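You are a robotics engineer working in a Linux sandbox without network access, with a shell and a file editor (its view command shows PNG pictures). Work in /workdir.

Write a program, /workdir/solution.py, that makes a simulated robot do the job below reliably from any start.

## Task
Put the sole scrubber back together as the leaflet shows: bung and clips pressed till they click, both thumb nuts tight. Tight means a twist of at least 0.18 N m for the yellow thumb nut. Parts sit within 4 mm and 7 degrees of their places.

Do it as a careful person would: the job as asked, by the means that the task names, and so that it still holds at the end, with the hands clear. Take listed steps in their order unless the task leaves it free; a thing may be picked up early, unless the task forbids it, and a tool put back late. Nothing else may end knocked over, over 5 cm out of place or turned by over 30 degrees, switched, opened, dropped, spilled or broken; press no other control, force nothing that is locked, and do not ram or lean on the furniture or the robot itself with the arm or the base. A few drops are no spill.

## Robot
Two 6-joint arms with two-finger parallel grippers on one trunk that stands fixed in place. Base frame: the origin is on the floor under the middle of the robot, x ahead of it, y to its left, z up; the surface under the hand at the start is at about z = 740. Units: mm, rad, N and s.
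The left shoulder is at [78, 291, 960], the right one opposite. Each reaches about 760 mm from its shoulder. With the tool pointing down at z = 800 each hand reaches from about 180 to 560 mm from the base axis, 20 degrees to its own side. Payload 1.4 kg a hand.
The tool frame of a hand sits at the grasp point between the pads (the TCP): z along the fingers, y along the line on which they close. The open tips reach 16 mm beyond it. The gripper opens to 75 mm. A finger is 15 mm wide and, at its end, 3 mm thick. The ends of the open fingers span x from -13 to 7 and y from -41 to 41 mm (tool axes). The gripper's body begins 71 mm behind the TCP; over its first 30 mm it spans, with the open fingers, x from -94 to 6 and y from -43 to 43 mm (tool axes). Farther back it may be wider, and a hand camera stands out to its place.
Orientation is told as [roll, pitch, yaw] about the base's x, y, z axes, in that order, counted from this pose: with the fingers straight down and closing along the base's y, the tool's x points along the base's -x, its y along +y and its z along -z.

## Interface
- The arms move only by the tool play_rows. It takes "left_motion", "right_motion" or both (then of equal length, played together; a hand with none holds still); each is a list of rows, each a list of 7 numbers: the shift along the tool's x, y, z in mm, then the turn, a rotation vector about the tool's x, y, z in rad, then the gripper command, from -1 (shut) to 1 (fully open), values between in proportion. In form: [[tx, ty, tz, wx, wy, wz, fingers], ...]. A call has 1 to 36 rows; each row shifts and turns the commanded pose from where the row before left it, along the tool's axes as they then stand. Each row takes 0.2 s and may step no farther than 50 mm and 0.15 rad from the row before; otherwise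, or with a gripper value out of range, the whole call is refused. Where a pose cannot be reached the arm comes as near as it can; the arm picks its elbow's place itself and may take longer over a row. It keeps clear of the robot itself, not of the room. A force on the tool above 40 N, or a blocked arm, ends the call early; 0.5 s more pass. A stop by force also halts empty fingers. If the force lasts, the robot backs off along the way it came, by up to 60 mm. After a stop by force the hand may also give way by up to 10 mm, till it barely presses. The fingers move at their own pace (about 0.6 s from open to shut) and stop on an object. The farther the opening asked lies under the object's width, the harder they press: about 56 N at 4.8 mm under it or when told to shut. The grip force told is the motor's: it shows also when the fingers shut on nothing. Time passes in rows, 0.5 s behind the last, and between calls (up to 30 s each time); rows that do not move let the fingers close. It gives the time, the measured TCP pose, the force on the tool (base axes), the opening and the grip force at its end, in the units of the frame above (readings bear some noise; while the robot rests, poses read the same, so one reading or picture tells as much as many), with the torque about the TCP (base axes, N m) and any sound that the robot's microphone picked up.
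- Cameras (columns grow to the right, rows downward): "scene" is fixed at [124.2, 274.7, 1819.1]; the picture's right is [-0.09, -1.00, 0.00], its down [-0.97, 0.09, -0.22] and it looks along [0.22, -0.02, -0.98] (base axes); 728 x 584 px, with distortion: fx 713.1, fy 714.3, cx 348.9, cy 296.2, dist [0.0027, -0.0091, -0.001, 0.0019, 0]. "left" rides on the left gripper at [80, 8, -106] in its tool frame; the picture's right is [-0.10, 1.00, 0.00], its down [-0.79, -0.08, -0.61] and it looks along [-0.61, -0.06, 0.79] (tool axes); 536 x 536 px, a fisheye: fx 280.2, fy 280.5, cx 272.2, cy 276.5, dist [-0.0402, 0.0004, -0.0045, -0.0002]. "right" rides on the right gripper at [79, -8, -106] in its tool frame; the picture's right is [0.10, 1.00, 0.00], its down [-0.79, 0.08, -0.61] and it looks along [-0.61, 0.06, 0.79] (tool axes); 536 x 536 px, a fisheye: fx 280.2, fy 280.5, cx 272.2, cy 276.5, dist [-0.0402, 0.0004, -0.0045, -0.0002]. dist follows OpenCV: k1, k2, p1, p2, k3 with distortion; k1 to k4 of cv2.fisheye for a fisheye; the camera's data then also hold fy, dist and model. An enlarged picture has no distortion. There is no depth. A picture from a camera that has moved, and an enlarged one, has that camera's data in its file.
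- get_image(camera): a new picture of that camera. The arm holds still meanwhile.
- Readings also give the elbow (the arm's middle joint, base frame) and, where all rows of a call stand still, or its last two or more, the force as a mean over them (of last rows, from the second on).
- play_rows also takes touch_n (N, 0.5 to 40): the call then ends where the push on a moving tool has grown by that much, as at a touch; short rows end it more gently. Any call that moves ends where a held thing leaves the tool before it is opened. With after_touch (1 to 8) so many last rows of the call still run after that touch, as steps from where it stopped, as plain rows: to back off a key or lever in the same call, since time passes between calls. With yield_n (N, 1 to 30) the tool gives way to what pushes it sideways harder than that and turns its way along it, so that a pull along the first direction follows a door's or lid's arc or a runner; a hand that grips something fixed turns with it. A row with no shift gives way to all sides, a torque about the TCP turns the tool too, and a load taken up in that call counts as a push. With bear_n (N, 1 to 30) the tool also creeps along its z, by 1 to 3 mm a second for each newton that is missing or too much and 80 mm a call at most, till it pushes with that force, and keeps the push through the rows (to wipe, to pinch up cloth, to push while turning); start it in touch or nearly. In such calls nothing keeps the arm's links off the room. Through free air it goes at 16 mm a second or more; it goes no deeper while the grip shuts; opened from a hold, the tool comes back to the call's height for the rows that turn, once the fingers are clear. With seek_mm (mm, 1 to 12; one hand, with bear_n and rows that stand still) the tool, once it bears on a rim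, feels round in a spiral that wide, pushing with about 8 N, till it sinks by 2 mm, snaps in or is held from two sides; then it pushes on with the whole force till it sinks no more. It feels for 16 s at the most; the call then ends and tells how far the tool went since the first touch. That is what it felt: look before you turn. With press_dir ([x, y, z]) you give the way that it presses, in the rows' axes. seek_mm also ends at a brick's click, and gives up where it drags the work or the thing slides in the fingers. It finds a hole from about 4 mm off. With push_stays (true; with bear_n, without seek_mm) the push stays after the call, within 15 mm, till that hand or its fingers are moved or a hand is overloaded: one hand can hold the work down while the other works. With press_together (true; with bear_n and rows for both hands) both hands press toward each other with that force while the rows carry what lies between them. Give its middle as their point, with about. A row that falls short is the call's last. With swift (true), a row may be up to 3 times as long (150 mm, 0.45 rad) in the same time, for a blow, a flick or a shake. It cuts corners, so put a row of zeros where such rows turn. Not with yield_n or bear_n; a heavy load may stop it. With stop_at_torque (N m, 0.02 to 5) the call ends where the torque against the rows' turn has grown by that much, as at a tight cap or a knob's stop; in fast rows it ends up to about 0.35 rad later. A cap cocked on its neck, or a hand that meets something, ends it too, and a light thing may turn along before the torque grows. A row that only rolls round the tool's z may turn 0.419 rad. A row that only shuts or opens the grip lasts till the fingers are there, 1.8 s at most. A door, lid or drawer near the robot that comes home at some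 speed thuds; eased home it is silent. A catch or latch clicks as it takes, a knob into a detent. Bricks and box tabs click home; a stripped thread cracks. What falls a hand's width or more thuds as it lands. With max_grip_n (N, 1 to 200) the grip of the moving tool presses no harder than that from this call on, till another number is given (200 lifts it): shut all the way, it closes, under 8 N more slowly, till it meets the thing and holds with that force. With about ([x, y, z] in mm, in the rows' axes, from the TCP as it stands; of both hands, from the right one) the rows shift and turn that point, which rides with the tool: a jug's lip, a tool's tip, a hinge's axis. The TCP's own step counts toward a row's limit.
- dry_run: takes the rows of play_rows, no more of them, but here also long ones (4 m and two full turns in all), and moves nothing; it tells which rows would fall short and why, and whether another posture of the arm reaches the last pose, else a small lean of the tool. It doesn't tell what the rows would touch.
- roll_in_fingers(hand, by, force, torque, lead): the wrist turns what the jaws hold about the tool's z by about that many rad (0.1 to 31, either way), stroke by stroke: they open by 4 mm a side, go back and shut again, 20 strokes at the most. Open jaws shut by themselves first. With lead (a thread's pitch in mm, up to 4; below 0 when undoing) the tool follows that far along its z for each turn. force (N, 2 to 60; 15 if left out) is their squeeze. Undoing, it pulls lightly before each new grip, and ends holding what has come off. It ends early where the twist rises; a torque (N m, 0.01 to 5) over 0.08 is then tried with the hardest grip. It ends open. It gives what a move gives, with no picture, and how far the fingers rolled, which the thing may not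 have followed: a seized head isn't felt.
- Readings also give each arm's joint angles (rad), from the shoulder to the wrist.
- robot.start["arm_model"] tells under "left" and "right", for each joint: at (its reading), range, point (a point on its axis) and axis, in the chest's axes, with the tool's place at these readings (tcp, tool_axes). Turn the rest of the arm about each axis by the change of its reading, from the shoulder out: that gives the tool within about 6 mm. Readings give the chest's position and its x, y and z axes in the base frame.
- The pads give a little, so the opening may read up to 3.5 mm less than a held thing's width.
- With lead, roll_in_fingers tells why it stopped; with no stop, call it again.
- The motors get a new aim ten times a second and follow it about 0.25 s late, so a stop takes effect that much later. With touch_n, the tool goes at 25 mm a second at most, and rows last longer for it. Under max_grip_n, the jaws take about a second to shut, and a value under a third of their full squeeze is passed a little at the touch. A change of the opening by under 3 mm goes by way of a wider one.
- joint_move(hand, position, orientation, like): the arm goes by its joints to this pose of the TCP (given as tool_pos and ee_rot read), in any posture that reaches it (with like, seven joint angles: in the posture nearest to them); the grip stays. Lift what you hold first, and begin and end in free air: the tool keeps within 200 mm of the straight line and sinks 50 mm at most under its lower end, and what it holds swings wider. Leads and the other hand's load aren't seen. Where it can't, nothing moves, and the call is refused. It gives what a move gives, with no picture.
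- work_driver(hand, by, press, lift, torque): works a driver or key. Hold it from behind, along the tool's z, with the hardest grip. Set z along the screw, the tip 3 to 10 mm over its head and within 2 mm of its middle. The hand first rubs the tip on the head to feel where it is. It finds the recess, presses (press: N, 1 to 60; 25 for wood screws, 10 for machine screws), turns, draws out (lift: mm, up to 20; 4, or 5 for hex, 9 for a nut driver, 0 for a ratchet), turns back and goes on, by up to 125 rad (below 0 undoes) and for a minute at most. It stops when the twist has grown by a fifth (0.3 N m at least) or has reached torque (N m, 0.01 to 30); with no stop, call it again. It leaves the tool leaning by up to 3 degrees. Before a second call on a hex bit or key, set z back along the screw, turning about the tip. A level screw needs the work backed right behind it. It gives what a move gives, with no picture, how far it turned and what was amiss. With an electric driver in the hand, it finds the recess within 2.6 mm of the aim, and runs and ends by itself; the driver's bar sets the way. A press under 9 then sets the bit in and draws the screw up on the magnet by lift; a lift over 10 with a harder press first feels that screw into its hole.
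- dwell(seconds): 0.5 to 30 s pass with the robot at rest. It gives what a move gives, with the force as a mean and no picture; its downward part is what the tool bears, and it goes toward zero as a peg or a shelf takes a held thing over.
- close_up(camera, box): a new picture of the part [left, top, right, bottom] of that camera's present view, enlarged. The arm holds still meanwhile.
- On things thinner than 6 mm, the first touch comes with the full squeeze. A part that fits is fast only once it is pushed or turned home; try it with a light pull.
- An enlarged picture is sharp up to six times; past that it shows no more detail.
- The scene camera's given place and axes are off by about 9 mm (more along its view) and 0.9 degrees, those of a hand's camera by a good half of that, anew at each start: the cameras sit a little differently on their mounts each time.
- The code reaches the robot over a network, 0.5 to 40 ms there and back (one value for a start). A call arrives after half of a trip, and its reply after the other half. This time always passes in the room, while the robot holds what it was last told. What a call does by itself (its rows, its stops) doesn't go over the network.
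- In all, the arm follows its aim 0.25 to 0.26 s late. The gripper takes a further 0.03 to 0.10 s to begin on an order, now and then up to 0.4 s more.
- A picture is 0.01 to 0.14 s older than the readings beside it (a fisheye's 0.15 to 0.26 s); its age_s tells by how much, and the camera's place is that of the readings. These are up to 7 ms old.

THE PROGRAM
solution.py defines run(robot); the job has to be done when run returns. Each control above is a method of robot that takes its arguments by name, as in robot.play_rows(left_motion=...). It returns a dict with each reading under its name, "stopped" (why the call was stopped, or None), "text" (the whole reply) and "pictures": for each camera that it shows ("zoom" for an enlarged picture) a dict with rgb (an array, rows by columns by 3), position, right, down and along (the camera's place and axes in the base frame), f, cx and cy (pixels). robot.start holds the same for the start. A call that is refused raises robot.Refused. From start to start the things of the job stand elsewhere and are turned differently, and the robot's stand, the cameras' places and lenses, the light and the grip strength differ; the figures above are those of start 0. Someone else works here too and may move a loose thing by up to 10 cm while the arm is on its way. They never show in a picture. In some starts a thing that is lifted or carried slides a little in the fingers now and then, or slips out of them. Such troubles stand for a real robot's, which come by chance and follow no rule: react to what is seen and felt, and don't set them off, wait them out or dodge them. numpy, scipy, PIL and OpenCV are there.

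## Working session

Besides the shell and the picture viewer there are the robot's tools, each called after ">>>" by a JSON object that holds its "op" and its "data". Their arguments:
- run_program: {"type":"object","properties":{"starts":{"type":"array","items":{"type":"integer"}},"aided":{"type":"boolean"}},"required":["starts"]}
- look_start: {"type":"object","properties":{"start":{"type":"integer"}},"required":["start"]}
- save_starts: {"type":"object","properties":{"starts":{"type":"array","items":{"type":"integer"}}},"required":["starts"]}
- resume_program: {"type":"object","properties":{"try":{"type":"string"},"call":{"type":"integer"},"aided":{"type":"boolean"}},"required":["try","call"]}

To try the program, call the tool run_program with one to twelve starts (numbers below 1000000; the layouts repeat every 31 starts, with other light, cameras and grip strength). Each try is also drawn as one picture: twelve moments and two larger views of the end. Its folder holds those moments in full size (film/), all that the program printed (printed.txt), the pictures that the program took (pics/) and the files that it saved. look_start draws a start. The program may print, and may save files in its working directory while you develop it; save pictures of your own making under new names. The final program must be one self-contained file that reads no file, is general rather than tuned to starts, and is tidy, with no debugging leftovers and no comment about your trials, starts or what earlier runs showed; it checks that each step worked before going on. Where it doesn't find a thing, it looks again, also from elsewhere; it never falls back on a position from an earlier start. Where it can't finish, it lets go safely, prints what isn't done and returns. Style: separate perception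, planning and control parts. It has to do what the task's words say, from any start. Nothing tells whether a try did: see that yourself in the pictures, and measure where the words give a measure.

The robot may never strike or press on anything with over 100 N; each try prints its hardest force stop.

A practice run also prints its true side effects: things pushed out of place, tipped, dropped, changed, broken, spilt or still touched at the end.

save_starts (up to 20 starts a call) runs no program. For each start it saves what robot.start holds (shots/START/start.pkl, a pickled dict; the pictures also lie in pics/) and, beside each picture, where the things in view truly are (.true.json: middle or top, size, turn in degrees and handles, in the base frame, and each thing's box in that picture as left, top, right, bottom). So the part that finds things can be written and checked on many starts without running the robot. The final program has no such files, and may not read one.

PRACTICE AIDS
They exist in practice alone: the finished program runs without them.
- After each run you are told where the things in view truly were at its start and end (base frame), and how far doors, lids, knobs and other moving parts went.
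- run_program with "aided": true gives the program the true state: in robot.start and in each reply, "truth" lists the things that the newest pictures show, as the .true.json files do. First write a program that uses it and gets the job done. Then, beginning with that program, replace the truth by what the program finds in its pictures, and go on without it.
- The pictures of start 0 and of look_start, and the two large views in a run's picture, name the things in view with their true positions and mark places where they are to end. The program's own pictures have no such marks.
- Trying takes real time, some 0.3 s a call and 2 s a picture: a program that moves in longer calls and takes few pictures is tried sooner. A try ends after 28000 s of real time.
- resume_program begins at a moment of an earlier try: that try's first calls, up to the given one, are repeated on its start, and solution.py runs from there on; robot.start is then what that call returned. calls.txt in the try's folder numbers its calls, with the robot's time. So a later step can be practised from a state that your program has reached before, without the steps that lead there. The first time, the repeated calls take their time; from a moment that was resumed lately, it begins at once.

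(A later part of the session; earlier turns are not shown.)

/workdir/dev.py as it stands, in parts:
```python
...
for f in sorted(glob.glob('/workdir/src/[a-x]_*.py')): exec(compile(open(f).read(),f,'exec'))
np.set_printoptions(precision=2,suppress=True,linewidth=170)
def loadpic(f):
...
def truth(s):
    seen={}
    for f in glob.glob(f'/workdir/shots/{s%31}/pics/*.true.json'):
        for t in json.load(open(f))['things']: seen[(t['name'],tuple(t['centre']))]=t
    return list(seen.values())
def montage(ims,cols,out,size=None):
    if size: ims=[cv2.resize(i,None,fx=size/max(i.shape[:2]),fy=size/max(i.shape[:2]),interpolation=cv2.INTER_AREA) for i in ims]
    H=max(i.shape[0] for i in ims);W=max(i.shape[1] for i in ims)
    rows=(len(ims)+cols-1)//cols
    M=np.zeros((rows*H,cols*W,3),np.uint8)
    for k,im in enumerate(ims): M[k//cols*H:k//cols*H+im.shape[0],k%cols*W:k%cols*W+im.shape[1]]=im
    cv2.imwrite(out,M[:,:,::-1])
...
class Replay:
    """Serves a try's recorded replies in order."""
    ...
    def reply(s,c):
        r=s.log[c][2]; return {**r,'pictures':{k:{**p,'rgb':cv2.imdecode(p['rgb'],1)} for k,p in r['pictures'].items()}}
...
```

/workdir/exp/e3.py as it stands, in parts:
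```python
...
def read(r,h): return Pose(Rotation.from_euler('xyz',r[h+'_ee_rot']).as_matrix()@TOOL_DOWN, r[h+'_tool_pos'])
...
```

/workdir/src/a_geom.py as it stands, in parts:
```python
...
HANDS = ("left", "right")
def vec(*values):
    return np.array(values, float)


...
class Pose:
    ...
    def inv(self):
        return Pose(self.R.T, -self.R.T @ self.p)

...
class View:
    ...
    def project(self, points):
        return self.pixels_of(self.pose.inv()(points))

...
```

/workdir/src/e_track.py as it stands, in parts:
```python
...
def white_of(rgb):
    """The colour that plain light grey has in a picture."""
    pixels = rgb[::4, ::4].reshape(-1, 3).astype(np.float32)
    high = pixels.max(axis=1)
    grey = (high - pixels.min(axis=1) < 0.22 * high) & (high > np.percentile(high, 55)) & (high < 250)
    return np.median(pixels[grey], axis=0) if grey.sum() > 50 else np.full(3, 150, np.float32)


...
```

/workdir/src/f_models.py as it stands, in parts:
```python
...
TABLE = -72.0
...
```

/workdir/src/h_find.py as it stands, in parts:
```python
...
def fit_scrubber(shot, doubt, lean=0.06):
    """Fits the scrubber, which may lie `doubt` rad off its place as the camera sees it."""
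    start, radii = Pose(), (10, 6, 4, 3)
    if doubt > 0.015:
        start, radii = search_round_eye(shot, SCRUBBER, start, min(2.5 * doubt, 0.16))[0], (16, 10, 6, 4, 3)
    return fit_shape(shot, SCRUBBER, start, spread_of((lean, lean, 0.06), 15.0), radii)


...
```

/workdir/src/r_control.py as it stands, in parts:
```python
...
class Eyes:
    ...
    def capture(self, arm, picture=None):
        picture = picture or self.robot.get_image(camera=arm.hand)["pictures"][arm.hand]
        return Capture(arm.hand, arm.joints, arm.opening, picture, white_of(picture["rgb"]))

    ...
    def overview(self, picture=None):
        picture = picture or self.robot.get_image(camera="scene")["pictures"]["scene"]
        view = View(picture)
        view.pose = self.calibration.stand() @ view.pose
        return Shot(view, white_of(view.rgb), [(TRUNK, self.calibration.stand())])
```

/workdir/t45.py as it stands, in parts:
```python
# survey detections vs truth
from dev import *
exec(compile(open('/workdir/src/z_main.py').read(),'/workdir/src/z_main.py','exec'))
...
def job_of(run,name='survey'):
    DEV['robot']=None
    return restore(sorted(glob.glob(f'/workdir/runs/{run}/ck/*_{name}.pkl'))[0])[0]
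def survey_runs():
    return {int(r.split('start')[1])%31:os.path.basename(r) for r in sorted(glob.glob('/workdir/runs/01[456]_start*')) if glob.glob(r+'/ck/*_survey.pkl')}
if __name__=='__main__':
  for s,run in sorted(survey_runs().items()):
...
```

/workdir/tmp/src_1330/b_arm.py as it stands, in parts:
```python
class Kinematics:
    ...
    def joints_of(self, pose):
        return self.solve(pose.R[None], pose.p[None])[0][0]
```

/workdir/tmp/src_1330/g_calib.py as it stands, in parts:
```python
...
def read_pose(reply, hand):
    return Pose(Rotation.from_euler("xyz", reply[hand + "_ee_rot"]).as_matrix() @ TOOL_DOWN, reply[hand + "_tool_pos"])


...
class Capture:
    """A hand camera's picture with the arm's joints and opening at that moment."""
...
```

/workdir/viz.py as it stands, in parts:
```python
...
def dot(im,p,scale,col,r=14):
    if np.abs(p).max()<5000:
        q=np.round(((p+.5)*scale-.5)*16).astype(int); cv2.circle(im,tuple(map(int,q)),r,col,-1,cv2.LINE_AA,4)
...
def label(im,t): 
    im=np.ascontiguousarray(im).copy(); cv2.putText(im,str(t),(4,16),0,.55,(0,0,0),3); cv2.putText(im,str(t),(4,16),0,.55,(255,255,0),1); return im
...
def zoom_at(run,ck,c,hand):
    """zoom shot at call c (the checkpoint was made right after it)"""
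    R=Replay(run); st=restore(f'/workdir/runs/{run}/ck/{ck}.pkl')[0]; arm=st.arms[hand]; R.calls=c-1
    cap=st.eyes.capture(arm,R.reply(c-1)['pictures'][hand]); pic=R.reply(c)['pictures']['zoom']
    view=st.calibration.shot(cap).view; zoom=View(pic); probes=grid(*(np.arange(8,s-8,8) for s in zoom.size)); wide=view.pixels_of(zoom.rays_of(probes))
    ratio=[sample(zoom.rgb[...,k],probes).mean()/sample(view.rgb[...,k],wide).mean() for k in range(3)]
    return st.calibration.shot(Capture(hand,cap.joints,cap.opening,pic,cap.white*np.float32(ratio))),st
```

```bash
cd /workdir && cut -c1-220 runs/015_start79/notes.txt | head -40; ls runs/015_start79/film runs/015_start79/dbg; sed -i 's/^from dev import \*$/from dev import */; /z_main/d' t45.py && sed -i "s#^np.set_printoptions(precision=2,suppress=True,linewidth=170)#exec(compile(open('/workdir/src/z_main.py').read(),'/workdir/src/z_main.py','exec'))\n&#" dev.py && python3 t45.py
```

```text
[  0    1s] scrubber [536. -64.   0.] -134 0.88
[  0    2s] route right 2 1.0
[  1    9s] route left 2 1.0
[  3   19s] route left 2 1.0
[  5   26s] route left 2 1.0
[  7   33s] route left 2 1.0
[  9   38s] route left 2 1.0
[ 11   43s] route left 2 1.0
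[ 13   54s] fingers left 0.98 [-0.   -0.    0.    1.35 -0.75 -2.54]
[ 13   54s] route right 3 1.0
[ 15   64s] route right 2 1.0
[ 17   68s] route right 2 1.0
[ 19   75s] route right 2 1.0
[ 21   80s] route right 2 1.0
[ 23   86s] route right 3 1.0
[ 24   92s] STOPPED stopped in row 25 (right hand): the force on the tool passed its limit at 47 N (the readings are from after the stop); the commanded pose is now the measured one
[ 24   92s] TEXT ['stopped in row 25 (right hand): the force on the tool passed its limit at 47 N (the readings are from after the stop); the commanded pose is now the measured one'] {'stops so far': '1, the hardest at 4
[ 24   92s] Traceback (most recent call last):
  File "solution.py", line 2454, in run
    body(robot)
    ~~~~^^^^^^^
  File "solution.py", line 2487, in body
    st.survey()
    ~~~~~~~~~^^
  File "solution.py", line 1949, in survey
    self.park(arm)
    ~~~~~~~~~^^^^^
  File "solution.py", line 1894, in park
    self.swing_to(arm, self.planner().parking(arm.hand))
    ~~~~~~~~~~~~~^^^^^^^^^^^^^^^^^^^^^^^^^^^^^^^^^^^^^^^
  File "solution.py", line 1890, in swing_to
    arm.swing(way[1:])
    ~~~~~~~~~^^^^^^^^^
  File "solution.py", line 1757, in swing
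    self.go_freely(np.stack([np.interp(along, marks, column) for column in way.T], 1))
    ~~~~~~~~~~~~~~^^^^^^^^^^^^^^^^^^^^^^^^^^^^^^^^^^^^^^^^^^^^^^^^^^^^^^^^^^^^^^^^^^^^
  File "solution.py", line 1776, in go_freely
    self.play(self.rows_along(path) + self.still(1))
    ~~~~~~~~~^^^^^^^^^^^^^^^^^^^^^^^^^^^^^^^^^^^^^^^
  File "solution.py", line 1735, in play
runs/015_start79/film:
00_0s.png
01_7s.png
02_13s.png
03_13s.png
04_20s.png
05_28s.png
06_37s.png
07_42s.png
08_48s.png
09_48s.png
10_54s.png
11_54s.png
 0 base [463. 185.] -91 | axle clip #0 [ 189. -109.  -58.] d9 s0.89 lean0 (nT 2)| axle clip #1 [216. 131. -58.] d11 s0.86 lean0 (nT 2)| side brush #0 [251. -23. -44.] d11 s0.86 lean0 (nT 2)| side brush #1 [100. 141. -44.] d12 s0.83 lean0 (nT 2)| thumb nut #1 [ 270. -119.  -64.] d10 s0.92 lean0 (nT 2)| soap bottle #0 [254.  49. -30.] d11 s0.83 lean0 (nT 1)  
 1 base [361.  46.] -89 | drain bung #0 [-275.  -29.  -52.] d18 s0.92 lean0 (nT 1)| sieve #0 [-304. -133.  -64.] d18 s0.93 lean0 (nT 1)| roller brush #0 [-288.   51.  -40.] d21 s0.92 lean0 (nT 1)| side brush #1 [ 45. 139. -44.] d16 s0.83 lean0 (nT 2)| side brush #2 [ 137. -234.  -44.] d254 s0.66 lean90 (nT 2)  
 2 base [372. 430.] -45 | drain bung #1 [-532.   55.  -61.] d298 s0.67 lean0 (nT 1)| side brush #1 [  67. -119.  -44.] d3 s0.71 lean0 (nT 2)| side brush #2 [-130. -191.  -44.] d212 s0.63 lean0 (nT 2)  NO LEAFLET
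 3 base [457.  42.] -90 | drain bung #0 [-247.  -37.  -52.] d13 s0.91 lean0 (nT 1)| drain bung #1 [-529.   64.  -61.] d297 s0.63 lean0 (nT 1)| sieve #0 [-184. -149.  -64.] d12 s0.86 lean0 (nT 1)| axle clip #0 [  99. -189.  -58.] d12 s0.92 lean0 (nT 2)| axle clip #1 [ 103. -122.  -58.] d13 s0.91 lean0 (nT 2)| side brush #0 [  1. 188. -44.] d15 s0.89 lean0 (nT 2)| side brush #1 [173. -46. -44.] d15 s0.74 lean0 (nT 2)| thumb nut #0 [310. -88. -64.] d11 s0.92 lean0 (nT 2)| thumb nut #1 [369. 129. -64.] d13 s0.89 lean0 (nT 2)| soap bottle #0 [278. -24. -30.] d13 s0.82 lean0 (nT 1)  
 4 base [426.  44.] -90 | LACKS side brush  
 5 base [475. 190.] -90 | drain bung #1 [-534.   56.  -61.] d299 s0.67 lean0 (nT 1)| roller brush #0 [-245.   64.  -49.] d13 s0.93 lean0 (nT 1)  
 6 base [467. 291.] -90 | LACKS thumb nut  
 7 base [522. 179.] -91 | drain bung #0 [-244.  -19.  -52.] d12 s0.92 lean0 (nT 1)| drain bung #1 [-534.   55.  -61.] d290 s0.66 lean0 (nT 1)| sieve #0 [-266. -120.  -64.] d11 s0.86 lean0 (nT 1)| roller brush #0 [-237.   72.  -49.] d20 s0.93 lean0 (nT 1)| axle clip #0 [  75. -185.  -58.] d9 s0.90 lean0 (nT 2)| side brush #0 [257.  18. -44.] d14 s0.83 lean0 (nT 2)| side brush #1 [ 42. 137. -44.] d13 s0.81 lean0 (nT 2)| thumb nut #0 [271. -53. -64.] d10 s0.94 lean0 (nT 2)| thumb nut #1 [171. -11. -64.] d11 s0.91 lean0 (nT 2)| soap bottle #0 [332. -27. -30.] d12 s0.81 lean0 (nT 1)  
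 8 base [474. -11.] -90 | drain bung #0 [-275.  -26.  -61.] d9 s0.91 lean0 (nT 1)| roller brush #0 [-277.   11.  -49.] d11 s0.91 lean0 (nT 1)  
 9 base [418.  38.] -90 | soap bottle #0 [ 60. 226. -30.] d5 s0.71 lean0 (nT 1)| soap bottle #1 [ 32. 266. -55.] d45 s0.69 lean90 (nT 1)  
10 base [518.  82.] -91 | roller brush #0 [-289.   64.  -49.] d14 s0.93 lean0 (nT 1)| side brush #0 [310.  -2. -44.] d12 s0.87 lean0 (nT 2)| side brush #1 [140. 142. -44.] d13 s0.85 lean0 (nT 2)| thumb nut #0 [ 261. -105.  -64.] d10 s0.93 lean0 (nT 2)  
11 base [475.   5.] -88 | drain bung #0 [-307.  -36.  -52.] d16 s0.92 lean0 (nT 1)| sieve #0 [-260. -134.  -64.] d11 s0.90 lean0 (nT 1)| roller brush #0 [-296.   43.  -40.] d19 s0.92 lean0 (nT 1)| axle clip #0 [ -17. -145.  -58.] d9 s0.89 lean0 (nT 2)| axle clip #1 [-41. 126. -58.] d22 s0.63 lean0 (nT 2)| side brush #0 [238.  60. -44.] d22 s0.82 lean0 (nT 2)| side brush #1 [124. 120. -44.] d21 s0.69 lean0 (nT 2)| thumb nut #0 [  77. -156.  -64.] d13 s0.93 lean0 (nT 2)| thumb nut #1 [285. -62. -64.] d20 s0.92 lean0 (nT 2)| soap bottle #0 [172. -90. -30.] d15 s0.81 lean0 (nT 1)  
12 base [403. 197.] -89 | drain bung #0 [-534.   56.  -61.] d271 s0.69 lean0 (nT 1)| sieve #0 [-247. -157.  -64.] d22 s0.91 lean0 (nT 1)| roller brush #0 [-324.   22.  -40.] d21 s0.91 lean0 (nT 1)| axle clip #0 [ 131. -166.  -58.] d16 s0.92 lean0 (nT 2)| axle clip #1 [ 90. 230. -58.] d17 s0.84 lean0 (nT 2)| side brush #0 [312. -91. -44.] d12 s0.87 lean0 (nT 2)| side brush #1 [335.  52. -44.] d18 s0.86 lean0 (nT 2)| side brush #2 [ 178. -252.  -44.] d221 s0.64 lean90 (nT 2)| thumb nut #0 [ 229. -101.  -64.] d15 s0.92 lean0 (nT 2)| thumb nut #1 [212.  61. -64.] d17 s0.92 lean0 (nT 2)| soap bottle #0 [398. -46. -30.] d11 s0.83 lean0 (nT 1)  
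13 base [417. 349.] -88 | drain bung #0 [-279. -126.  -52.] d12 s0.92 lean0 (nT 1)| drain bung #1 [-534.   54.  -61.] d310 s0.63 lean0 (nT 1)| roller brush #0 [-291.  -43.  -49.] d13 s0.91 lean0 (nT 1)| axle clip #0 [-144. -160.  -58.] d10 s0.87 lean0 (nT 2)| axle clip #1 [ 79. 129. -58.] d11 s0.71 lean0 (nT 2)| thumb nut #0 [238.  74. -64.] d13 s0.92 lean0 (nT 2)| soap bottle #0 [320.  72. -30.] d12 s0.82 lean0 (nT 1)  
14 base [514.  45.] -90 | drain bung #0 [-307.  -54.  -52.] d11 s0.92 lean0 (nT 1)| drain bung #1 [-532.   54.  -61.] d250 s0.68 lean0 (nT 1)| roller brush #0 [-285.   23.  -40.] d11 s0.90 lean0 (nT 1)| side brush #0 [350. 175. -44.] d11 s0.89 lean0 (nT 2)  NO LEAFLET
15 base [ 426. -306.] -135 | side brush #2 [ 258. -174.  -44.] d229 s0.63 lean90 (nT 2)  
16 base [425. 348.] -89 | drain bung #1 [-534.   57.  -61.] d259 s0.66 lean0 (nT 1)| roller brush #0 [-306.   56.  -40.] d11 s0.92 lean0 (nT 1)| axle clip #0 [204.  11. -58.] d13 s0.88 lean0 (nT 2)| axle clip #1 [-175.   -2.  -58.] d14 s0.84 lean0 (nT 2)| side brush #0 [263. 102. -44.] d10 s0.87 lean0 (nT 2)| thumb nut #1 [188. -51. -64.] d11 s0.92 lean0 (nT 2)| soap bottle #0 [166.  80. -30.] d11 s0.79 lean0 (nT 1)| soap bottle #1 [102. 120. -55.] d86 s0.66 lean90 (nT 1)  
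18 base [512.  45.] -89 | drain bung #0 [-275.  -29.  -52.] d12 s0.92 lean0 (nT 1)| drain bung #1 [-532.   54.  -61.] d272 s0.65 lean0 (nT 1)| sieve #0 [-392. -126.  -64.] d12 s0.82 lean0 (nT 1)| roller brush #0 [-276.   53.  -40.] d12 s0.92 lean0 (nT 1)| axle clip #0 [ -98. -201.  -58.] d10 s0.90 lean0 (nT 2)| side brush #0 [215.  86. -44.] d11 s0.84 lean0 (nT 2)| thumb nut #1 [305. 145. -64.] d9 s0.89 lean0 (nT 2)  
19 base [475. -96.] -88 | drain bung #0 [-319.  -38.  -52.] d16 s0.92 lean0 (nT 1)| sieve #0 [-274. -148.  -64.] d10 s0.89 lean0 (nT 1)| roller brush #0 [-316.   50.  -49.] d18 s0.93 lean0 (nT 1)| LACKS axle clip| side brush #0 [271.  46. -44.] d21 s0.87 lean0 (nT 2)| side brush #1 [ 146. -138.  -44.] d16 s0.86 lean0 (nT 2)| thumb nut #0 [  53. -173.  -64.] d10 s0.93 lean0 (nT 2)| thumb nut #1 [349. -44. -64.] d20 s0.92 lean0 (nT 2)| soap bottle #0 [220. 144. -30.] d23 s0.82 lean0 (nT 1)  
20 base [365. 136.] -90 | drain bung #1 [-534.   56.  -61.] d254 s0.66 lean0 (nT 1)| side brush #2 [-105. -240.  -44.] d443 s0.67 lean90 (nT 2)| side brush #3 [-259. -240.  -44.] d529 s0.65 lean90 (nT 2)  NO LEAFLET
21 base [411. 141.] -90 | drain bung #0 [-291.  -35.  -52.] d10 s0.93 lean0 (nT 1)| sieve #0 [-205. -171.  -64.] d12 s0.84 lean0 (nT 1)| roller brush #0 [-277.   43.  -40.] d11 s0.91 lean0 (nT 1)| axle clip #1 [  27. -176.  -58.] d9 s0.90 lean0 (nT 2)| side brush #0 [168. 155. -44.] d11 s0.86 lean0 (nT 2)  NO LEAFLETls: cannot access 'runs/015_start79/dbg': No such file or directory
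```

View /workdir/runs/015_start79/film.png

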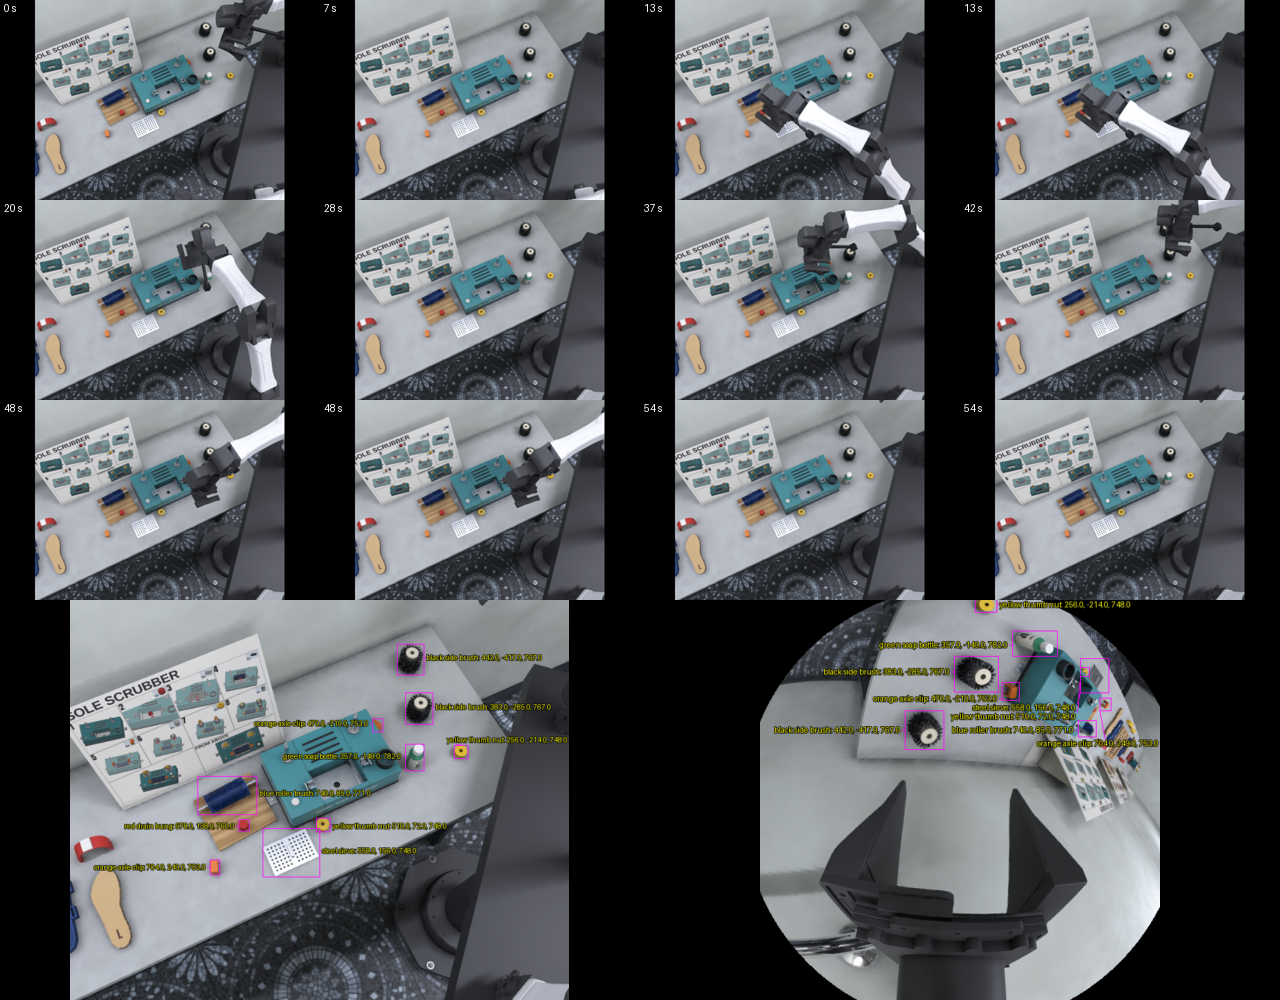

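>>> {"op": "run_program", "data": {"starts": [84,85,86,87,88,89,90,91,92], "aided": true}}

```text
start 84: the program ran to its end; ended at 57 s after 26 calls; force stops 0; side effects: none; picture: runs/016_start84/film.png
truly, at the start (base frame, mm): steel sieve middle [649.0, 246.0, 748.0], turned -17.0 degrees; blue roller brush middle [697.0, 27.0, 771.0], turned -136.0 degrees; green soap bottle middle [315.0, -438.0, 782.0], turned -162.0 degrees; black side brush middle [569.0, -260.0, 767.0], turned -2.0 degrees; black side brush middle [356.0, -60.0, 767.0], turned -33.0 degrees; red drain bung middle [641.0, 87.0, 760.0], turned -135.0 degrees; orange axle clip middle [483.0, 88.0, 753.0], turned -117.0 degrees; yellow thumb nut middle [407.0, -387.0, 748.0], turned -163.0 degrees; orange axle clip middle [487.0, -306.0, 753.0], turned 107.0 degrees; yellow thumb nut middle [339.0, -312.0, 748.0], turned 120.0 degrees
truly, at the end (base frame, mm): steel sieve middle [649.0, 246.0, 748.0], turned -17.0 degrees; blue roller brush middle [697.0, 27.0, 771.0], turned -136.0 degrees; green soap bottle middle [315.0, -438.0, 782.0], turned -162.0 degrees; black side brush middle [569.0, -260.0, 767.0], turned -2.0 degrees; black side brush middle [356.0, -60.0, 767.0], turned -33.0 degrees; red drain bung middle [641.0, 87.0, 760.0], turned -135.0 degrees; orange axle clip middle [483.0, 88.0, 753.0], turned -117.0 degrees; yellow thumb nut middle [407.0, -387.0, 748.0], turned -163.0 degrees; orange axle clip middle [487.0, -306.0, 753.0], turned 107.0 degrees; yellow thumb nut middle [339.0, -312.0, 748.0], turned 120.0 degrees

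start 85: the program ran to its end; ended at 56 s after 26 calls; force stops 0; side effects: none; picture: runs/016_start85/film.png
truly, at the start (base frame, mm): steel sieve middle [332.0, 169.0, 748.0], turned -124.0 degrees; blue roller brush middle [519.0, 288.0, 771.0], turned -86.0 degrees; green soap bottle middle [358.0, -363.0, 782.0], turned -54.0 degrees; black side brush middle [309.0, -123.0, 767.0], turned -21.0 degrees; black side brush middle [444.0, -188.0, 769.0], turned 74.0 degrees; red drain bung middle [439.0, 283.0, 760.0], turned -86.0 degrees; orange axle clip middle [626.0, -101.0, 753.0], turned -96.0 degrees; yellow thumb nut middle [557.0, -391.0, 748.0], turned -175.0 degrees; orange axle clip middle [693.0, -74.0, 753.0], turned 35.0 degrees; yellow thumb nut middle [504.0, -283.0, 748.0], turned -101.0 degrees; wooden draining board middle [486.0, 286.0, 748.0], turned -86.0 degrees; left cork footbed middle [385.0, 562.0, 747.0], turned 0.0 degrees; leaflet middle [656.0, 253.0, 883.0], turned -88.0 degrees; red instep strap middle [525.0, 555.0, 772.0], turned 0.0 degrees
truly, at the end (base frame, mm): steel sieve middle [332.0, 169.0, 748.0], turned -124.0 degrees; blue roller brush middle [519.0, 288.0, 771.0], turned -86.0 degrees; green soap bottle middle [358.0, -363.0, 782.0], turned -54.0 degrees; black side brush middle [309.0, -123.0, 767.0], turned -21.0 degrees; black side brush middle [444.0, -188.0, 769.0], turned 74.0 degrees; red drain bung middle [439.0, 283.0, 760.0], turned -86.0 degrees; orange axle clip middle [626.0, -101.0, 753.0], turned -96.0 degrees; yellow thumb nut middle [557.0, -391.0, 748.0], turned -175.0 degrees; orange axle clip middle [693.0, -74.0, 753.0], turned 35.0 degrees; yellow thumb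 nut middle [504.0, -283.0, 748.0], turned -101.0 degrees; left cork footbed middle [385.0, 562.0, 747.0], turned 0.0 degrees; right sandal sole middle [430.0, 675.0, 748.0], turned 0.0 degrees; yellow toe strap middle [296.0, 830.0, 764.0], turned 0.0 degrees; red instep strap middle [525.0, 555.0, 772.0], turned 0.0 degrees

start 86: the program ran to its end; ended at 54 s after 26 calls; force stops 0; side effects: none; picture: runs/016_start86/film.png
truly, at the start (base frame, mm): steel sieve middle [330.0, 271.0, 748.0], turned 32.0 degrees; blue roller brush middle [523.0, 365.0, 771.0], turned -90.0 degrees; green soap bottle middle [673.0, 58.0, 782.0], turned -63.0 degrees; black side brush middle [594.0, 26.0, 767.0], turned -107.0 degrees; black side brush middle [521.0, -250.0, 767.0], turned 19.0 degrees; red drain bung middle [442.0, 365.0, 760.0], turned -90.0 degrees; orange axle clip middle [308.0, -83.0, 753.0], turned -35.0 degrees; yellow thumb nut middle [431.0, -112.0, 748.0], turned -157.0 degrees; orange axle clip middle [358.0, -157.0, 753.0], turned -35.0 degrees; yellow thumb nut middle [571.0, -76.0, 748.0], turned 128.0 degrees
truly, at the end (base frame, mm): steel sieve middle [330.0, 271.0, 748.0], turned 32.0 degrees; blue roller brush middle [523.0, 365.0, 771.0], turned -90.0 degrees; green soap bottle middle [673.0, 58.0, 782.0], turned -63.0 degrees; black side brush middle [594.0, 26.0, 767.0], turned -107.0 degrees; black side brush middle [521.0, -250.0, 767.0], turned 19.0 degrees; red drain bung middle [442.0, 365.0, 760.0], turned -90.0 degrees; orange axle clip middle [308.0, -83.0, 753.0], turned -35.0 degrees; yellow thumb nut middle [431.0, -112.0, 748.0], turned -157.0 degrees; orange axle clip middle [358.0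, -157.0, 753.0], turned -35.0 degrees; yellow thumb nut middle [571.0, -76.0, 748.0], turned 128.0 degrees; left cork footbed middle [385.0, 662.0, 747.0], turned 0.0 degrees; wooden draining board middle [490.0, 365.0, 748.0], turned -90.0 degrees

start 87: the program ran to its end; ended at 54 s after 26 calls; force stops 0; side effects: none; picture: runs/016_start87/film.png
truly, at the start (base frame, mm): steel sieve middle [374.0, 382.0, 748.0], turned -177.0 degrees; blue roller brush middle [570.0, 326.0, 771.0], turned -89.0 degrees; green soap bottle middle [496.0, -165.0, 782.0], turned -103.0 degrees; black side brush middle [358.0, -148.0, 767.0], turned -146.0 degrees; black side brush middle [509.0, -313.0, 767.0], turned 130.0 degrees; red drain bung middle [489.0, 325.0, 760.0], turned -89.0 degrees; orange axle clip middle [352.0, 77.0, 753.0], turned -142.0 degrees; yellow thumb nut middle [679.0, 39.0, 748.0], turned 75.0 degrees; orange axle clip middle [417.0, 169.0, 753.0], turned 166.0 degrees; yellow thumb nut middle [362.0, -26.0, 748.0], turned 116.0 degrees; wooden draining board middle [537.0, 326.0, 748.0], turned -89.0 degrees
truly, at the end (base frame, mm): steel sieve middle [374.0, 382.0, 748.0], turned -177.0 degrees; blue roller brush middle [570.0, 326.0, 771.0], turned -89.0 degrees; green soap bottle middle [496.0, -165.0, 782.0], turned -103.0 degrees; black side brush middle [358.0, -148.0, 767.0], turned -146.0 degrees; black side brush middle [509.0, -313.0, 767.0], turned 130.0 degrees; red drain bung middle [489.0, 325.0, 760.0], turned -89.0 degrees; orange axle clip middle [352.0, 77.0, 753.0], turned -142.0 degrees; yellow thumb nut middle [679.0, 39.0, 748.0], turned 75.0 degrees; orange axle clip middle [417.0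, 169.0, 753.0], turned 166.0 degrees; left cork footbed middle [435.0, 612.0, 747.0], turned 0.0 degrees

start 88: the program ran to its end; ended at 46 s after 22 calls; force stops 0; side effects: none; picture: runs/016_start88/film.png
truly, at the start (base frame, mm): steel sieve middle [571.0, -31.0, 748.0], turned 23.0 degrees; blue roller brush middle [690.0, -180.0, 771.0], turned -134.0 degrees; green soap bottle middle [306.0, -623.0, 782.0], turned 99.0 degrees; black side brush middle [415.0, -549.0, 767.0], turned 143.0 degrees; black side brush middle [274.0, -458.0, 767.0], turned -174.0 degrees; red drain bung middle [632.0, -124.0, 760.0], turned -134.0 degrees; orange axle clip middle [432.0, -132.0, 753.0], turned -180.0 degrees; yellow thumb nut middle [246.0, -575.0, 748.0], turned -140.0 degrees; orange axle clip middle [645.0, -288.0, 753.0], turned 123.0 degrees; yellow thumb nut middle [335.0, -306.0, 748.0], turned -173.0 degrees
truly, at the end (base frame, mm): steel sieve middle [571.0, -31.0, 748.0], turned 23.0 degrees; blue roller brush middle [690.0, -180.0, 771.0], turned -134.0 degrees; green soap bottle middle [306.0, -623.0, 782.0], turned 99.0 degrees; black side brush middle [415.0, -549.0, 767.0], turned 143.0 degrees; black side brush middle [274.0, -458.0, 767.0], turned -174.0 degrees; red drain bung middle [632.0, -124.0, 760.0], turned -134.0 degrees; orange axle clip middle [432.0, -132.0, 753.0], turned -180.0 degrees; yellow thumb nut middle [246.0, -575.0, 748.0], turned -140.0 degrees; orange axle clip middle [645.0, -288.0, 753.0], turned 123.0 degrees; yellow thumb nut middle [335.0, -306.0, 748.0], turned -173.0 degrees

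start 89: the program ran to its end; ended at 51 s after 24 calls; force stops 0; side effects: none; picture: runs/016_start89/film.png
truly, at the start (base frame, mm): steel sieve middle [335.0, 444.0, 748.0], turned 169.0 degrees; blue roller brush middle [533.0, 501.0, 771.0], turned 81.0 degrees; green soap bottle middle [337.0, -139.0, 782.0], turned -171.0 degrees; black side brush middle [480.0, -178.0, 767.0], turned -140.0 degrees; black side brush middle [459.0, -46.0, 767.0], turned -172.0 degrees; red drain bung middle [452.0, 497.0, 760.0], turned -99.0 degrees; orange axle clip middle [337.0, 18.0, 753.0], turned -29.0 degrees; yellow thumb nut middle [535.0, 1.0, 748.0], turned -30.0 degrees; orange axle clip middle [341.0, 212.0, 753.0], turned 100.0 degrees; yellow thumb nut middle [396.0, -41.0, 748.0], turned -88.0 degrees; wooden draining board middle [499.0, 490.0, 748.0], turned -99.0 degrees
truly, at the end (base frame, mm): steel sieve middle [335.0, 444.0, 748.0], turned 169.0 degrees; blue roller brush middle [533.0, 501.0, 771.0], turned 81.0 degrees; green soap bottle middle [337.0, -139.0, 782.0], turned -171.0 degrees; black side brush middle [480.0, -178.0, 767.0], turned -140.0 degrees; black side brush middle [459.0, -46.0, 767.0], turned -172.0 degrees; red drain bung middle [452.0, 497.0, 760.0], turned -99.0 degrees; orange axle clip middle [337.0, 18.0, 753.0], turned -29.0 degrees; yellow thumb nut middle [535.0, 1.0, 748.0], turned -30.0 degrees; orange axle clip middle [341.0, 212.0, 753.0], turned 100.0 degrees; yellow thumb nut middle [396.0, -41.0, 748.0], turned -88.0 degrees; left cork footbed middle [385.0, 762.0, 747.0], turned 0.0 degrees; wooden draining board middle [499.0, 490.0, 748.0], turned -99.0 degrees

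start 90: the program ran to its end; ended at 52 s after 26 calls; force stops 0; side effects: none; picture: runs/016_start90/film.png
truly, at the start (base frame, mm): steel sieve middle [339.0, 214.0, 748.0], turned -89.0 degrees; blue roller brush middle [551.0, 464.0, 771.0], turned -75.0 degrees; green soap bottle middle [578.0, -124.0, 782.0], turned -180.0 degrees; black side brush middle [577.0, -230.0, 767.0], turned -152.0 degrees; black side brush middle [475.0, -160.0, 767.0], turned 60.0 degrees; red drain bung middle [473.0, 444.0, 760.0], turned -75.0 degrees; orange axle clip middle [663.0, -54.0, 753.0], turned -77.0 degrees; yellow thumb nut middle [345.0, 103.0, 748.0], turned 179.0 degrees; orange axle clip middle [361.0, 41.0, 753.0], turned 67.0 degrees; yellow thumb nut middle [509.0, -67.0, 748.0], turned -78.0 degrees
truly, at the end (base frame, mm): steel sieve middle [339.0, 214.0, 748.0], turned -89.0 degrees; blue roller brush middle [551.0, 464.0, 771.0], turned -75.0 degrees; green soap bottle middle [578.0, -124.0, 782.0], turned -180.0 degrees; black side brush middle [577.0, -230.0, 767.0], turned -152.0 degrees; black side brush middle [475.0, -160.0, 767.0], turned 60.0 degrees; red drain bung middle [473.0, 444.0, 760.0], turned -75.0 degrees; orange axle clip middle [663.0, -54.0, 753.0], turned -77.0 degrees; yellow thumb nut middle [345.0, 103.0, 748.0], turned 179.0 degrees; orange axle clip middle [361.0, 41.0, 753.0], turned 67.0 degrees; yellow thumb nut middle [509.0, -67.0, 748.0], turned -78.0 degrees; left cork footbed middle [435.0, 712.0, 747.0], turned 0.0 degrees; wooden draining board middle [519.0, 456.0, 748.0], turned -75.0 degrees

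start 91: the program ran to its end; ended at 53 s after 26 calls; force stops 0; side effects: none; picture: runs/016_start91/film.png
truly, at the start (base frame, mm): steel sieve middle [257.0, 320.0, 748.0], turned -162.0 degrees; blue roller brush middle [449.0, 426.0, 771.0], turned 97.0 degrees; green soap bottle middle [386.0, -205.0, 782.0], turned 16.0 degrees; black side brush middle [422.0, -116.0, 767.0], turned -153.0 degrees; black side brush middle [610.0, -147.0, 767.0], turned -41.0 degrees; red drain bung middle [372.0, 398.0, 760.0], turned -83.0 degrees; orange axle clip middle [246.0, -193.0, 753.0], turned 67.0 degrees; yellow thumb nut middle [294.0, 187.0, 748.0], turned -57.0 degrees; orange axle clip middle [259.0, -39.0, 753.0], turned 98.0 degrees; yellow thumb nut middle [390.0, -288.0, 748.0], turned -130.0 degrees
truly, at the end (base frame, mm): steel sieve middle [257.0, 320.0, 748.0], turned -162.0 degrees; blue roller brush middle [449.0, 426.0, 771.0], turned 97.0 degrees; green soap bottle middle [386.0, -205.0, 782.0], turned 16.0 degrees; black side brush middle [422.0, -116.0, 767.0], turned -153.0 degrees; black side brush middle [610.0, -147.0, 767.0], turned -41.0 degrees; red drain bung middle [372.0, 398.0, 760.0], turned -83.0 degrees; orange axle clip middle [246.0, -193.0, 753.0], turned 67.0 degrees; yellow thumb nut middle [294.0, 187.0, 748.0], turned -57.0 degrees; orange axle clip middle [259.0, -39.0, 753.0], turned 98.0 degrees; yellow thumb nut middle [390.0, -288.0, 748.0], turned -130.0 degrees; left cork footbed middle [335.0, 662.0, 747.0], turned 0.0 degrees; wooden draining board middle [419.0, 404.0, 748.0], turned -83.0 degrees; red instep strap middle [475.0, 655.0, 772.0], turned 0.0 degrees; right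 sandal sole middle [380.0, 775.0, 748.0], turned 0.0 degrees

start 92: the program ran to its end; ended at 58 s after 26 calls; force stops 0; side effects: none; picture: runs/016_start92/film.png
truly, at the start (base frame, mm): steel sieve middle [305.0, 349.0, 748.0], turned -39.0 degrees; blue roller brush middle [462.0, 194.0, 771.0], turned -90.0 degrees; green soap bottle middle [433.0, -433.0, 782.0], turned -83.0 degrees; black side brush middle [285.0, -123.0, 767.0], turned -55.0 degrees; black side brush middle [264.0, -381.0, 767.0], turned -138.0 degrees; red drain bung middle [381.0, 194.0, 760.0], turned -90.0 degrees; orange axle clip middle [303.0, 100.0, 753.0], turned -145.0 degrees; yellow thumb nut middle [404.0, -306.0, 748.0], turned 104.0 degrees; orange axle clip middle [604.0, -54.0, 753.0], turned 129.0 degrees; yellow thumb nut middle [465.0, -367.0, 748.0], turned 173.0 degrees; wooden draining board middle [429.0, 194.0, 748.0], turned -90.0 degrees; leaflet middle [604.0, 252.0, 883.0], turned -89.0 degrees
truly, at the end (base frame, mm): steel sieve middle [305.0, 349.0, 748.0], turned -39.0 degrees; blue roller brush middle [462.0, 194.0, 771.0], turned -90.0 degrees; green soap bottle middle [433.0, -433.0, 782.0], turned -83.0 degrees; black side brush middle [285.0, -123.0, 767.0], turned -55.0 degrees; black side brush middle [264.0, -381.0, 767.0], turned -138.0 degrees; red drain bung middle [381.0, 194.0, 760.0], turned -90.0 degrees; orange axle clip middle [303.0, 100.0, 753.0], turned -145.0 degrees; yellow thumb nut middle [404.0, -306.0, 748.0], turned 104.0 degrees; orange axle clip middle [604.0, -54.0, 753.0], turned 129.0 degrees; yellow thumb nut middle [465.0, -367.0, 748.0], turned 173.0 degrees; left cork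 footbed middle [335.0, 512.0, 747.0], turned 0.0 degrees; right sandal sole middle [380.0, 625.0, 748.0], turned 0.0 degrees; yellow toe strap middle [246.0, 780.0, 764.0], turned 0.0 degrees; red instep strap middle [475.0, 505.0, 772.0], turned 0.0 degrees
```

```bash
cd /workdir && cat > t46.py <<'EOF'
from dev import *
r=Replay('015_start79')
for c in (22,23,24):
    n,kw,rep=r.log[c]
    print(c,n,rep['right_tool_pos'],rep['right_ee_rot'],rep['right_joint angles'],rep['right_force'],rep['right_elbow'],len(kw.get('right_motion',[])))
print(np.array(r.log[24][1]['right_motion'])[::3])
print([t for t in truth(17) if t['name']=='leaflet'])
EOF
python3 t46.py; python3 t45.py 22 23 24 25 26 27 28 29 30 | sed 's/| [a-z ]* #[01] \[[^]]*\] d[0-9][0-9]\? s0.[89][0-9] lean0 (nT [12])//g'; grep -h "leaflet" runs/01[456]*/notes.txt | awk '{print $(NF)}' | tr '\n' ' '
```

```text
22 play_rows [362.0, 2.6, 940.2] [0.002, -0.267, 0.771] [0.785, 0.534, 0.0, 1.292, 1.049, 1.573, 0.014] [0.4, 0.0, -0.8] [169.0, -190.9, 1186.9] 11
22 base [ 464. -130.] -136 | side brush #1 [-43. -26. -24.] d122 s0.63 lean90 (nT 2)  NO LEAFLET
23 base [463. -18.] -91 | drain bung #1 [-532.   56.  -61.] d246 s0.69 lean0 (nT 1)| axle clip #0 [ 57. 249. -63.] d19 s0.86 lean90 (nT 2)| side brush #1 [177. -25. -44.] d12 s0.68 lean0 (nT 2)| soap bottle #0 [ 354. -111.  -30.] d15 s0.79 lean0 (nT 1)  
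24 base [469.  87.] -90 | drain bung #1 [-534.   57.  -61.] d270 s0.68 lean0 (nT 1)| side brush #1 [ 64. 124. -44.] d4 s0.71 lean0 (nT 2)  
25 base [516.  39.] -90 | thumb nut #1 [-11. 159. -57.] d12 s0.76 lean90 (nT 2)  
26 base [ 468. -339.] -135 | side brush #2 [ 283. -189.  -44.] d148 s0.71 lean90 (nT 2)  
27 base [471. 187.] -91   NO LEAFLET
28 base [516. 146.] -89 | drain bung #1 [-534.   57.  -61.] d255 s0.67 lean0 (nT 1)  
29 base [421.  87.] -91 | drain bung #1 [-534.   53.  -61.] d247 s0.67 lean0 (nT 1)| roller brush #1 [ 293. -245.  -49.] d688 s0.63 lean0 (nT 1)  
30 base [420. -63.] -91 | LACKS axle clip  NO LEAFLET
0.65 0.55 0.4 0.64 0.64 0.59 0.62 0.48 0.7 0.6 0.57 0.69 0.53 0.66 0.39 0.65 0.69 0.57 0.63 0.39 0.37 0.36 0.55 0.74 0.6 0.62 0.44 0.68 0.73 0.41 Traceback (most recent call last):
  File "/workdir/t46.py", line 5, in <module>
    print(c,n,rep['right_tool_pos'],rep['right_ee_rot'],rep['right_joint angles'],rep['right_force'],rep['right_elbow'],len(kw.get('right_motion',[])))
              ~~~^^^^^^^^^^^^^^^^^^
KeyError: 'right_tool_pos'
```

```bash
cd /workdir && sed -i 's/(22,23,24)/(22,24)/' t46.py && python3 t46.py; cat > t47.py <<'EOF'
from t45 import *
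ims=[]
for s in map(int,sys.argv[1:]):
    run=survey_runs()[s]; f=sorted(glob.glob(f'runs/{run}/dbg/*world.jpg'))[0]
    from viz import label
    ims.append(label(cv2.imread(f)[:,:,::-1],s))
montage(ims,3,'tmp/m.png',size=640)
EOF
python3 t47.py 2 14 20 22 27 30
```

```text
22 play_rows [362.0, 2.6, 940.2] [0.002, -0.267, 0.771] [0.785, 0.534, 0.0, 1.292, 1.049, 1.573, 0.014] [0.4, 0.0, -0.8] [169.0, -190.9, 1186.9] 11
24 play_rows [315.0, -430.9, 1020.9] [0.424, -0.202, -0.515] [-0.702, 0.096, 0.0, 1.6, 1.33, 1.117, -0.204] [0.3, 2.3, 0.2] [94.0, -328.9, 1223.1] 30
[[  4.    -0.41  -7.53   0.     0.     0.     1.  ]
 [ 13.41  -8.43 -13.63   0.01   0.     0.02   1.  ]
 [  6.22 -30.58  -3.27   0.02   0.01   0.08   1.  ]
 [  6.33 -29.53  -3.24   0.02   0.01   0.08   1.  ]
 [  6.47 -27.98  -2.99   0.02   0.01   0.08   1.  ]
 [  6.59 -26.42  -2.75   0.01   0.01   0.08   1.  ]
 [  6.69 -24.85  -2.49   0.01   0.01   0.09   1.  ]
 [  6.76 -23.27  -2.24   0.01   0.01   0.09   1.  ]
 [  6.82 -21.7   -1.98   0.     0.01   0.09   1.  ]
 [  4.37 -13.54  -1.15   0.     0.01   0.06   1.  ]]
[]
```

View /workdir/tmp/m.png

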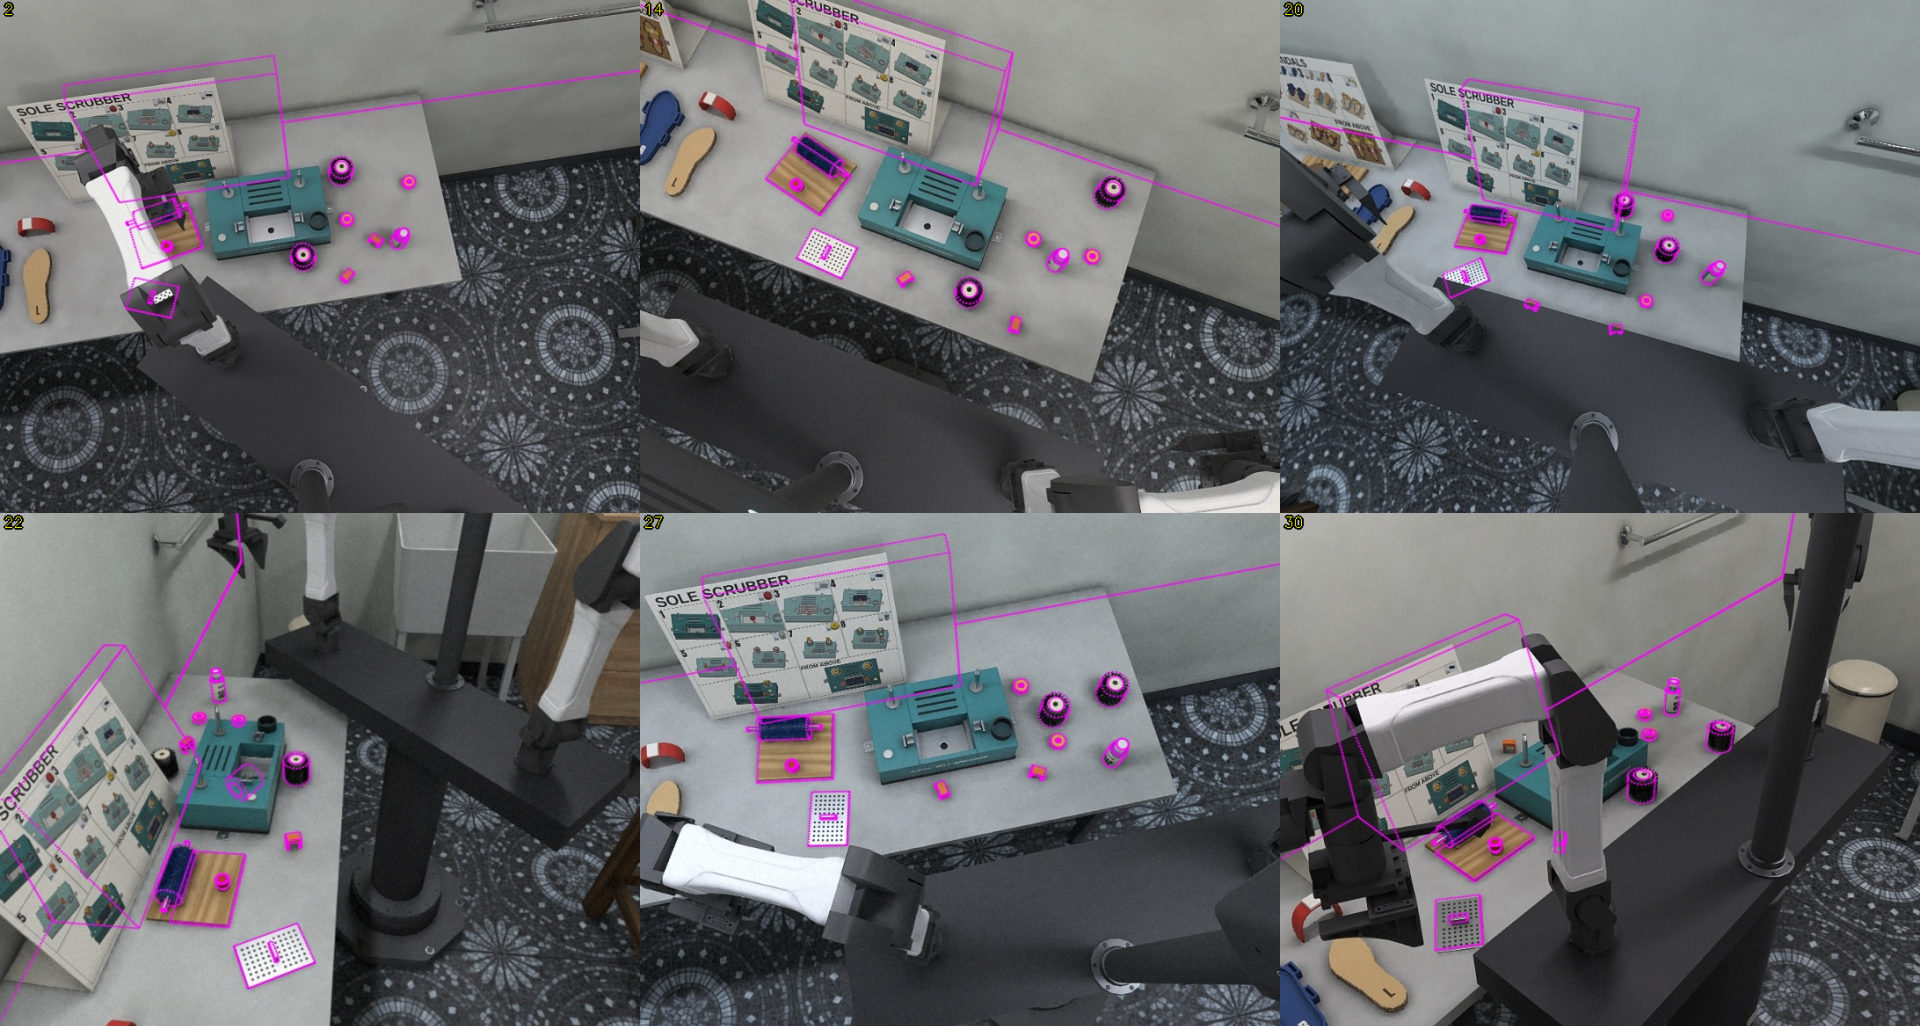

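```bash
cd /workdir && cat >> t45.py <<'EOF'
def survey_shots(run):
    """The job after its survey, and that survey's shots."""
    st=job_of(run); r=Replay(run); cal=st.calibration; shots=[]; last=r.start; scene=None
    for hand in HANDS:
        p=r.start['pictures'][hand]; shots.append(cal.shot(Capture(hand,cal.arms[hand].joints_of(read_pose(last,hand)),75,p,white_of(p['rgb']))))
    for c in sorted(r.log):
        n,kw,rep=r.log[c]
        if n=='play_rows': last=rep
        elif n=='get_image':
            p=r.reply(c)['pictures'][kw['camera']]; hand=kw['camera']
            if hand=='scene': scene=p; break
            shots.append(cal.shot(Capture(hand,cal.arms[hand].joints_of(read_pose(last,hand)),75,p,white_of(p['rgb']))))
    shot=st.eyes.overview(scene); fit=fit_scrubber(shot,0.025,0.01)
    if fit.share>0.5: shot.view.pose=fit.pose.inv()@shot.view.pose
    return st,[shot]+shots
EOF
python3 - <<'EOF'
import re
s=open('/workdir/t45.py').read()
i=s.index("if __name__"); j=s.index("def survey_shots")
open('/workdir/t45.py','w').write(s[:i]+s[j:]+s[i:j])
EOF
cat > t48.py <<'EOF'
from t45 import *
from viz import *
ims=[]
for s in (2,14,20,30,22,9):
    st,shots=survey_shots(survey_runs()[s]); v=shots[0].view
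    im=v.rgb.copy()
    for z in (250,300,350,400):
        for y,col in ((280,(255,0,0)),(210,(0,0,255))):
            for x in range(300,900,50): dot(im,v.project(vec(x,y,z)),1,col,24 if x%200 else 48)
    for x in range(-600,500,20):
        for y in (-220,280): dot(im,v.project(vec(x,y,TABLE)),1,(0,255,0),16)
    for y in range(-220,280,20): dot(im,v.project(vec(420,y,TABLE)),1,(0,255,0),16)
    ims.append(label(im,f'{s} {v.pose.p.round()}'))
montage(ims,3,'tmp/m.png',size=640)
EOF
python3 t48.py
```

```text
(no output)
```

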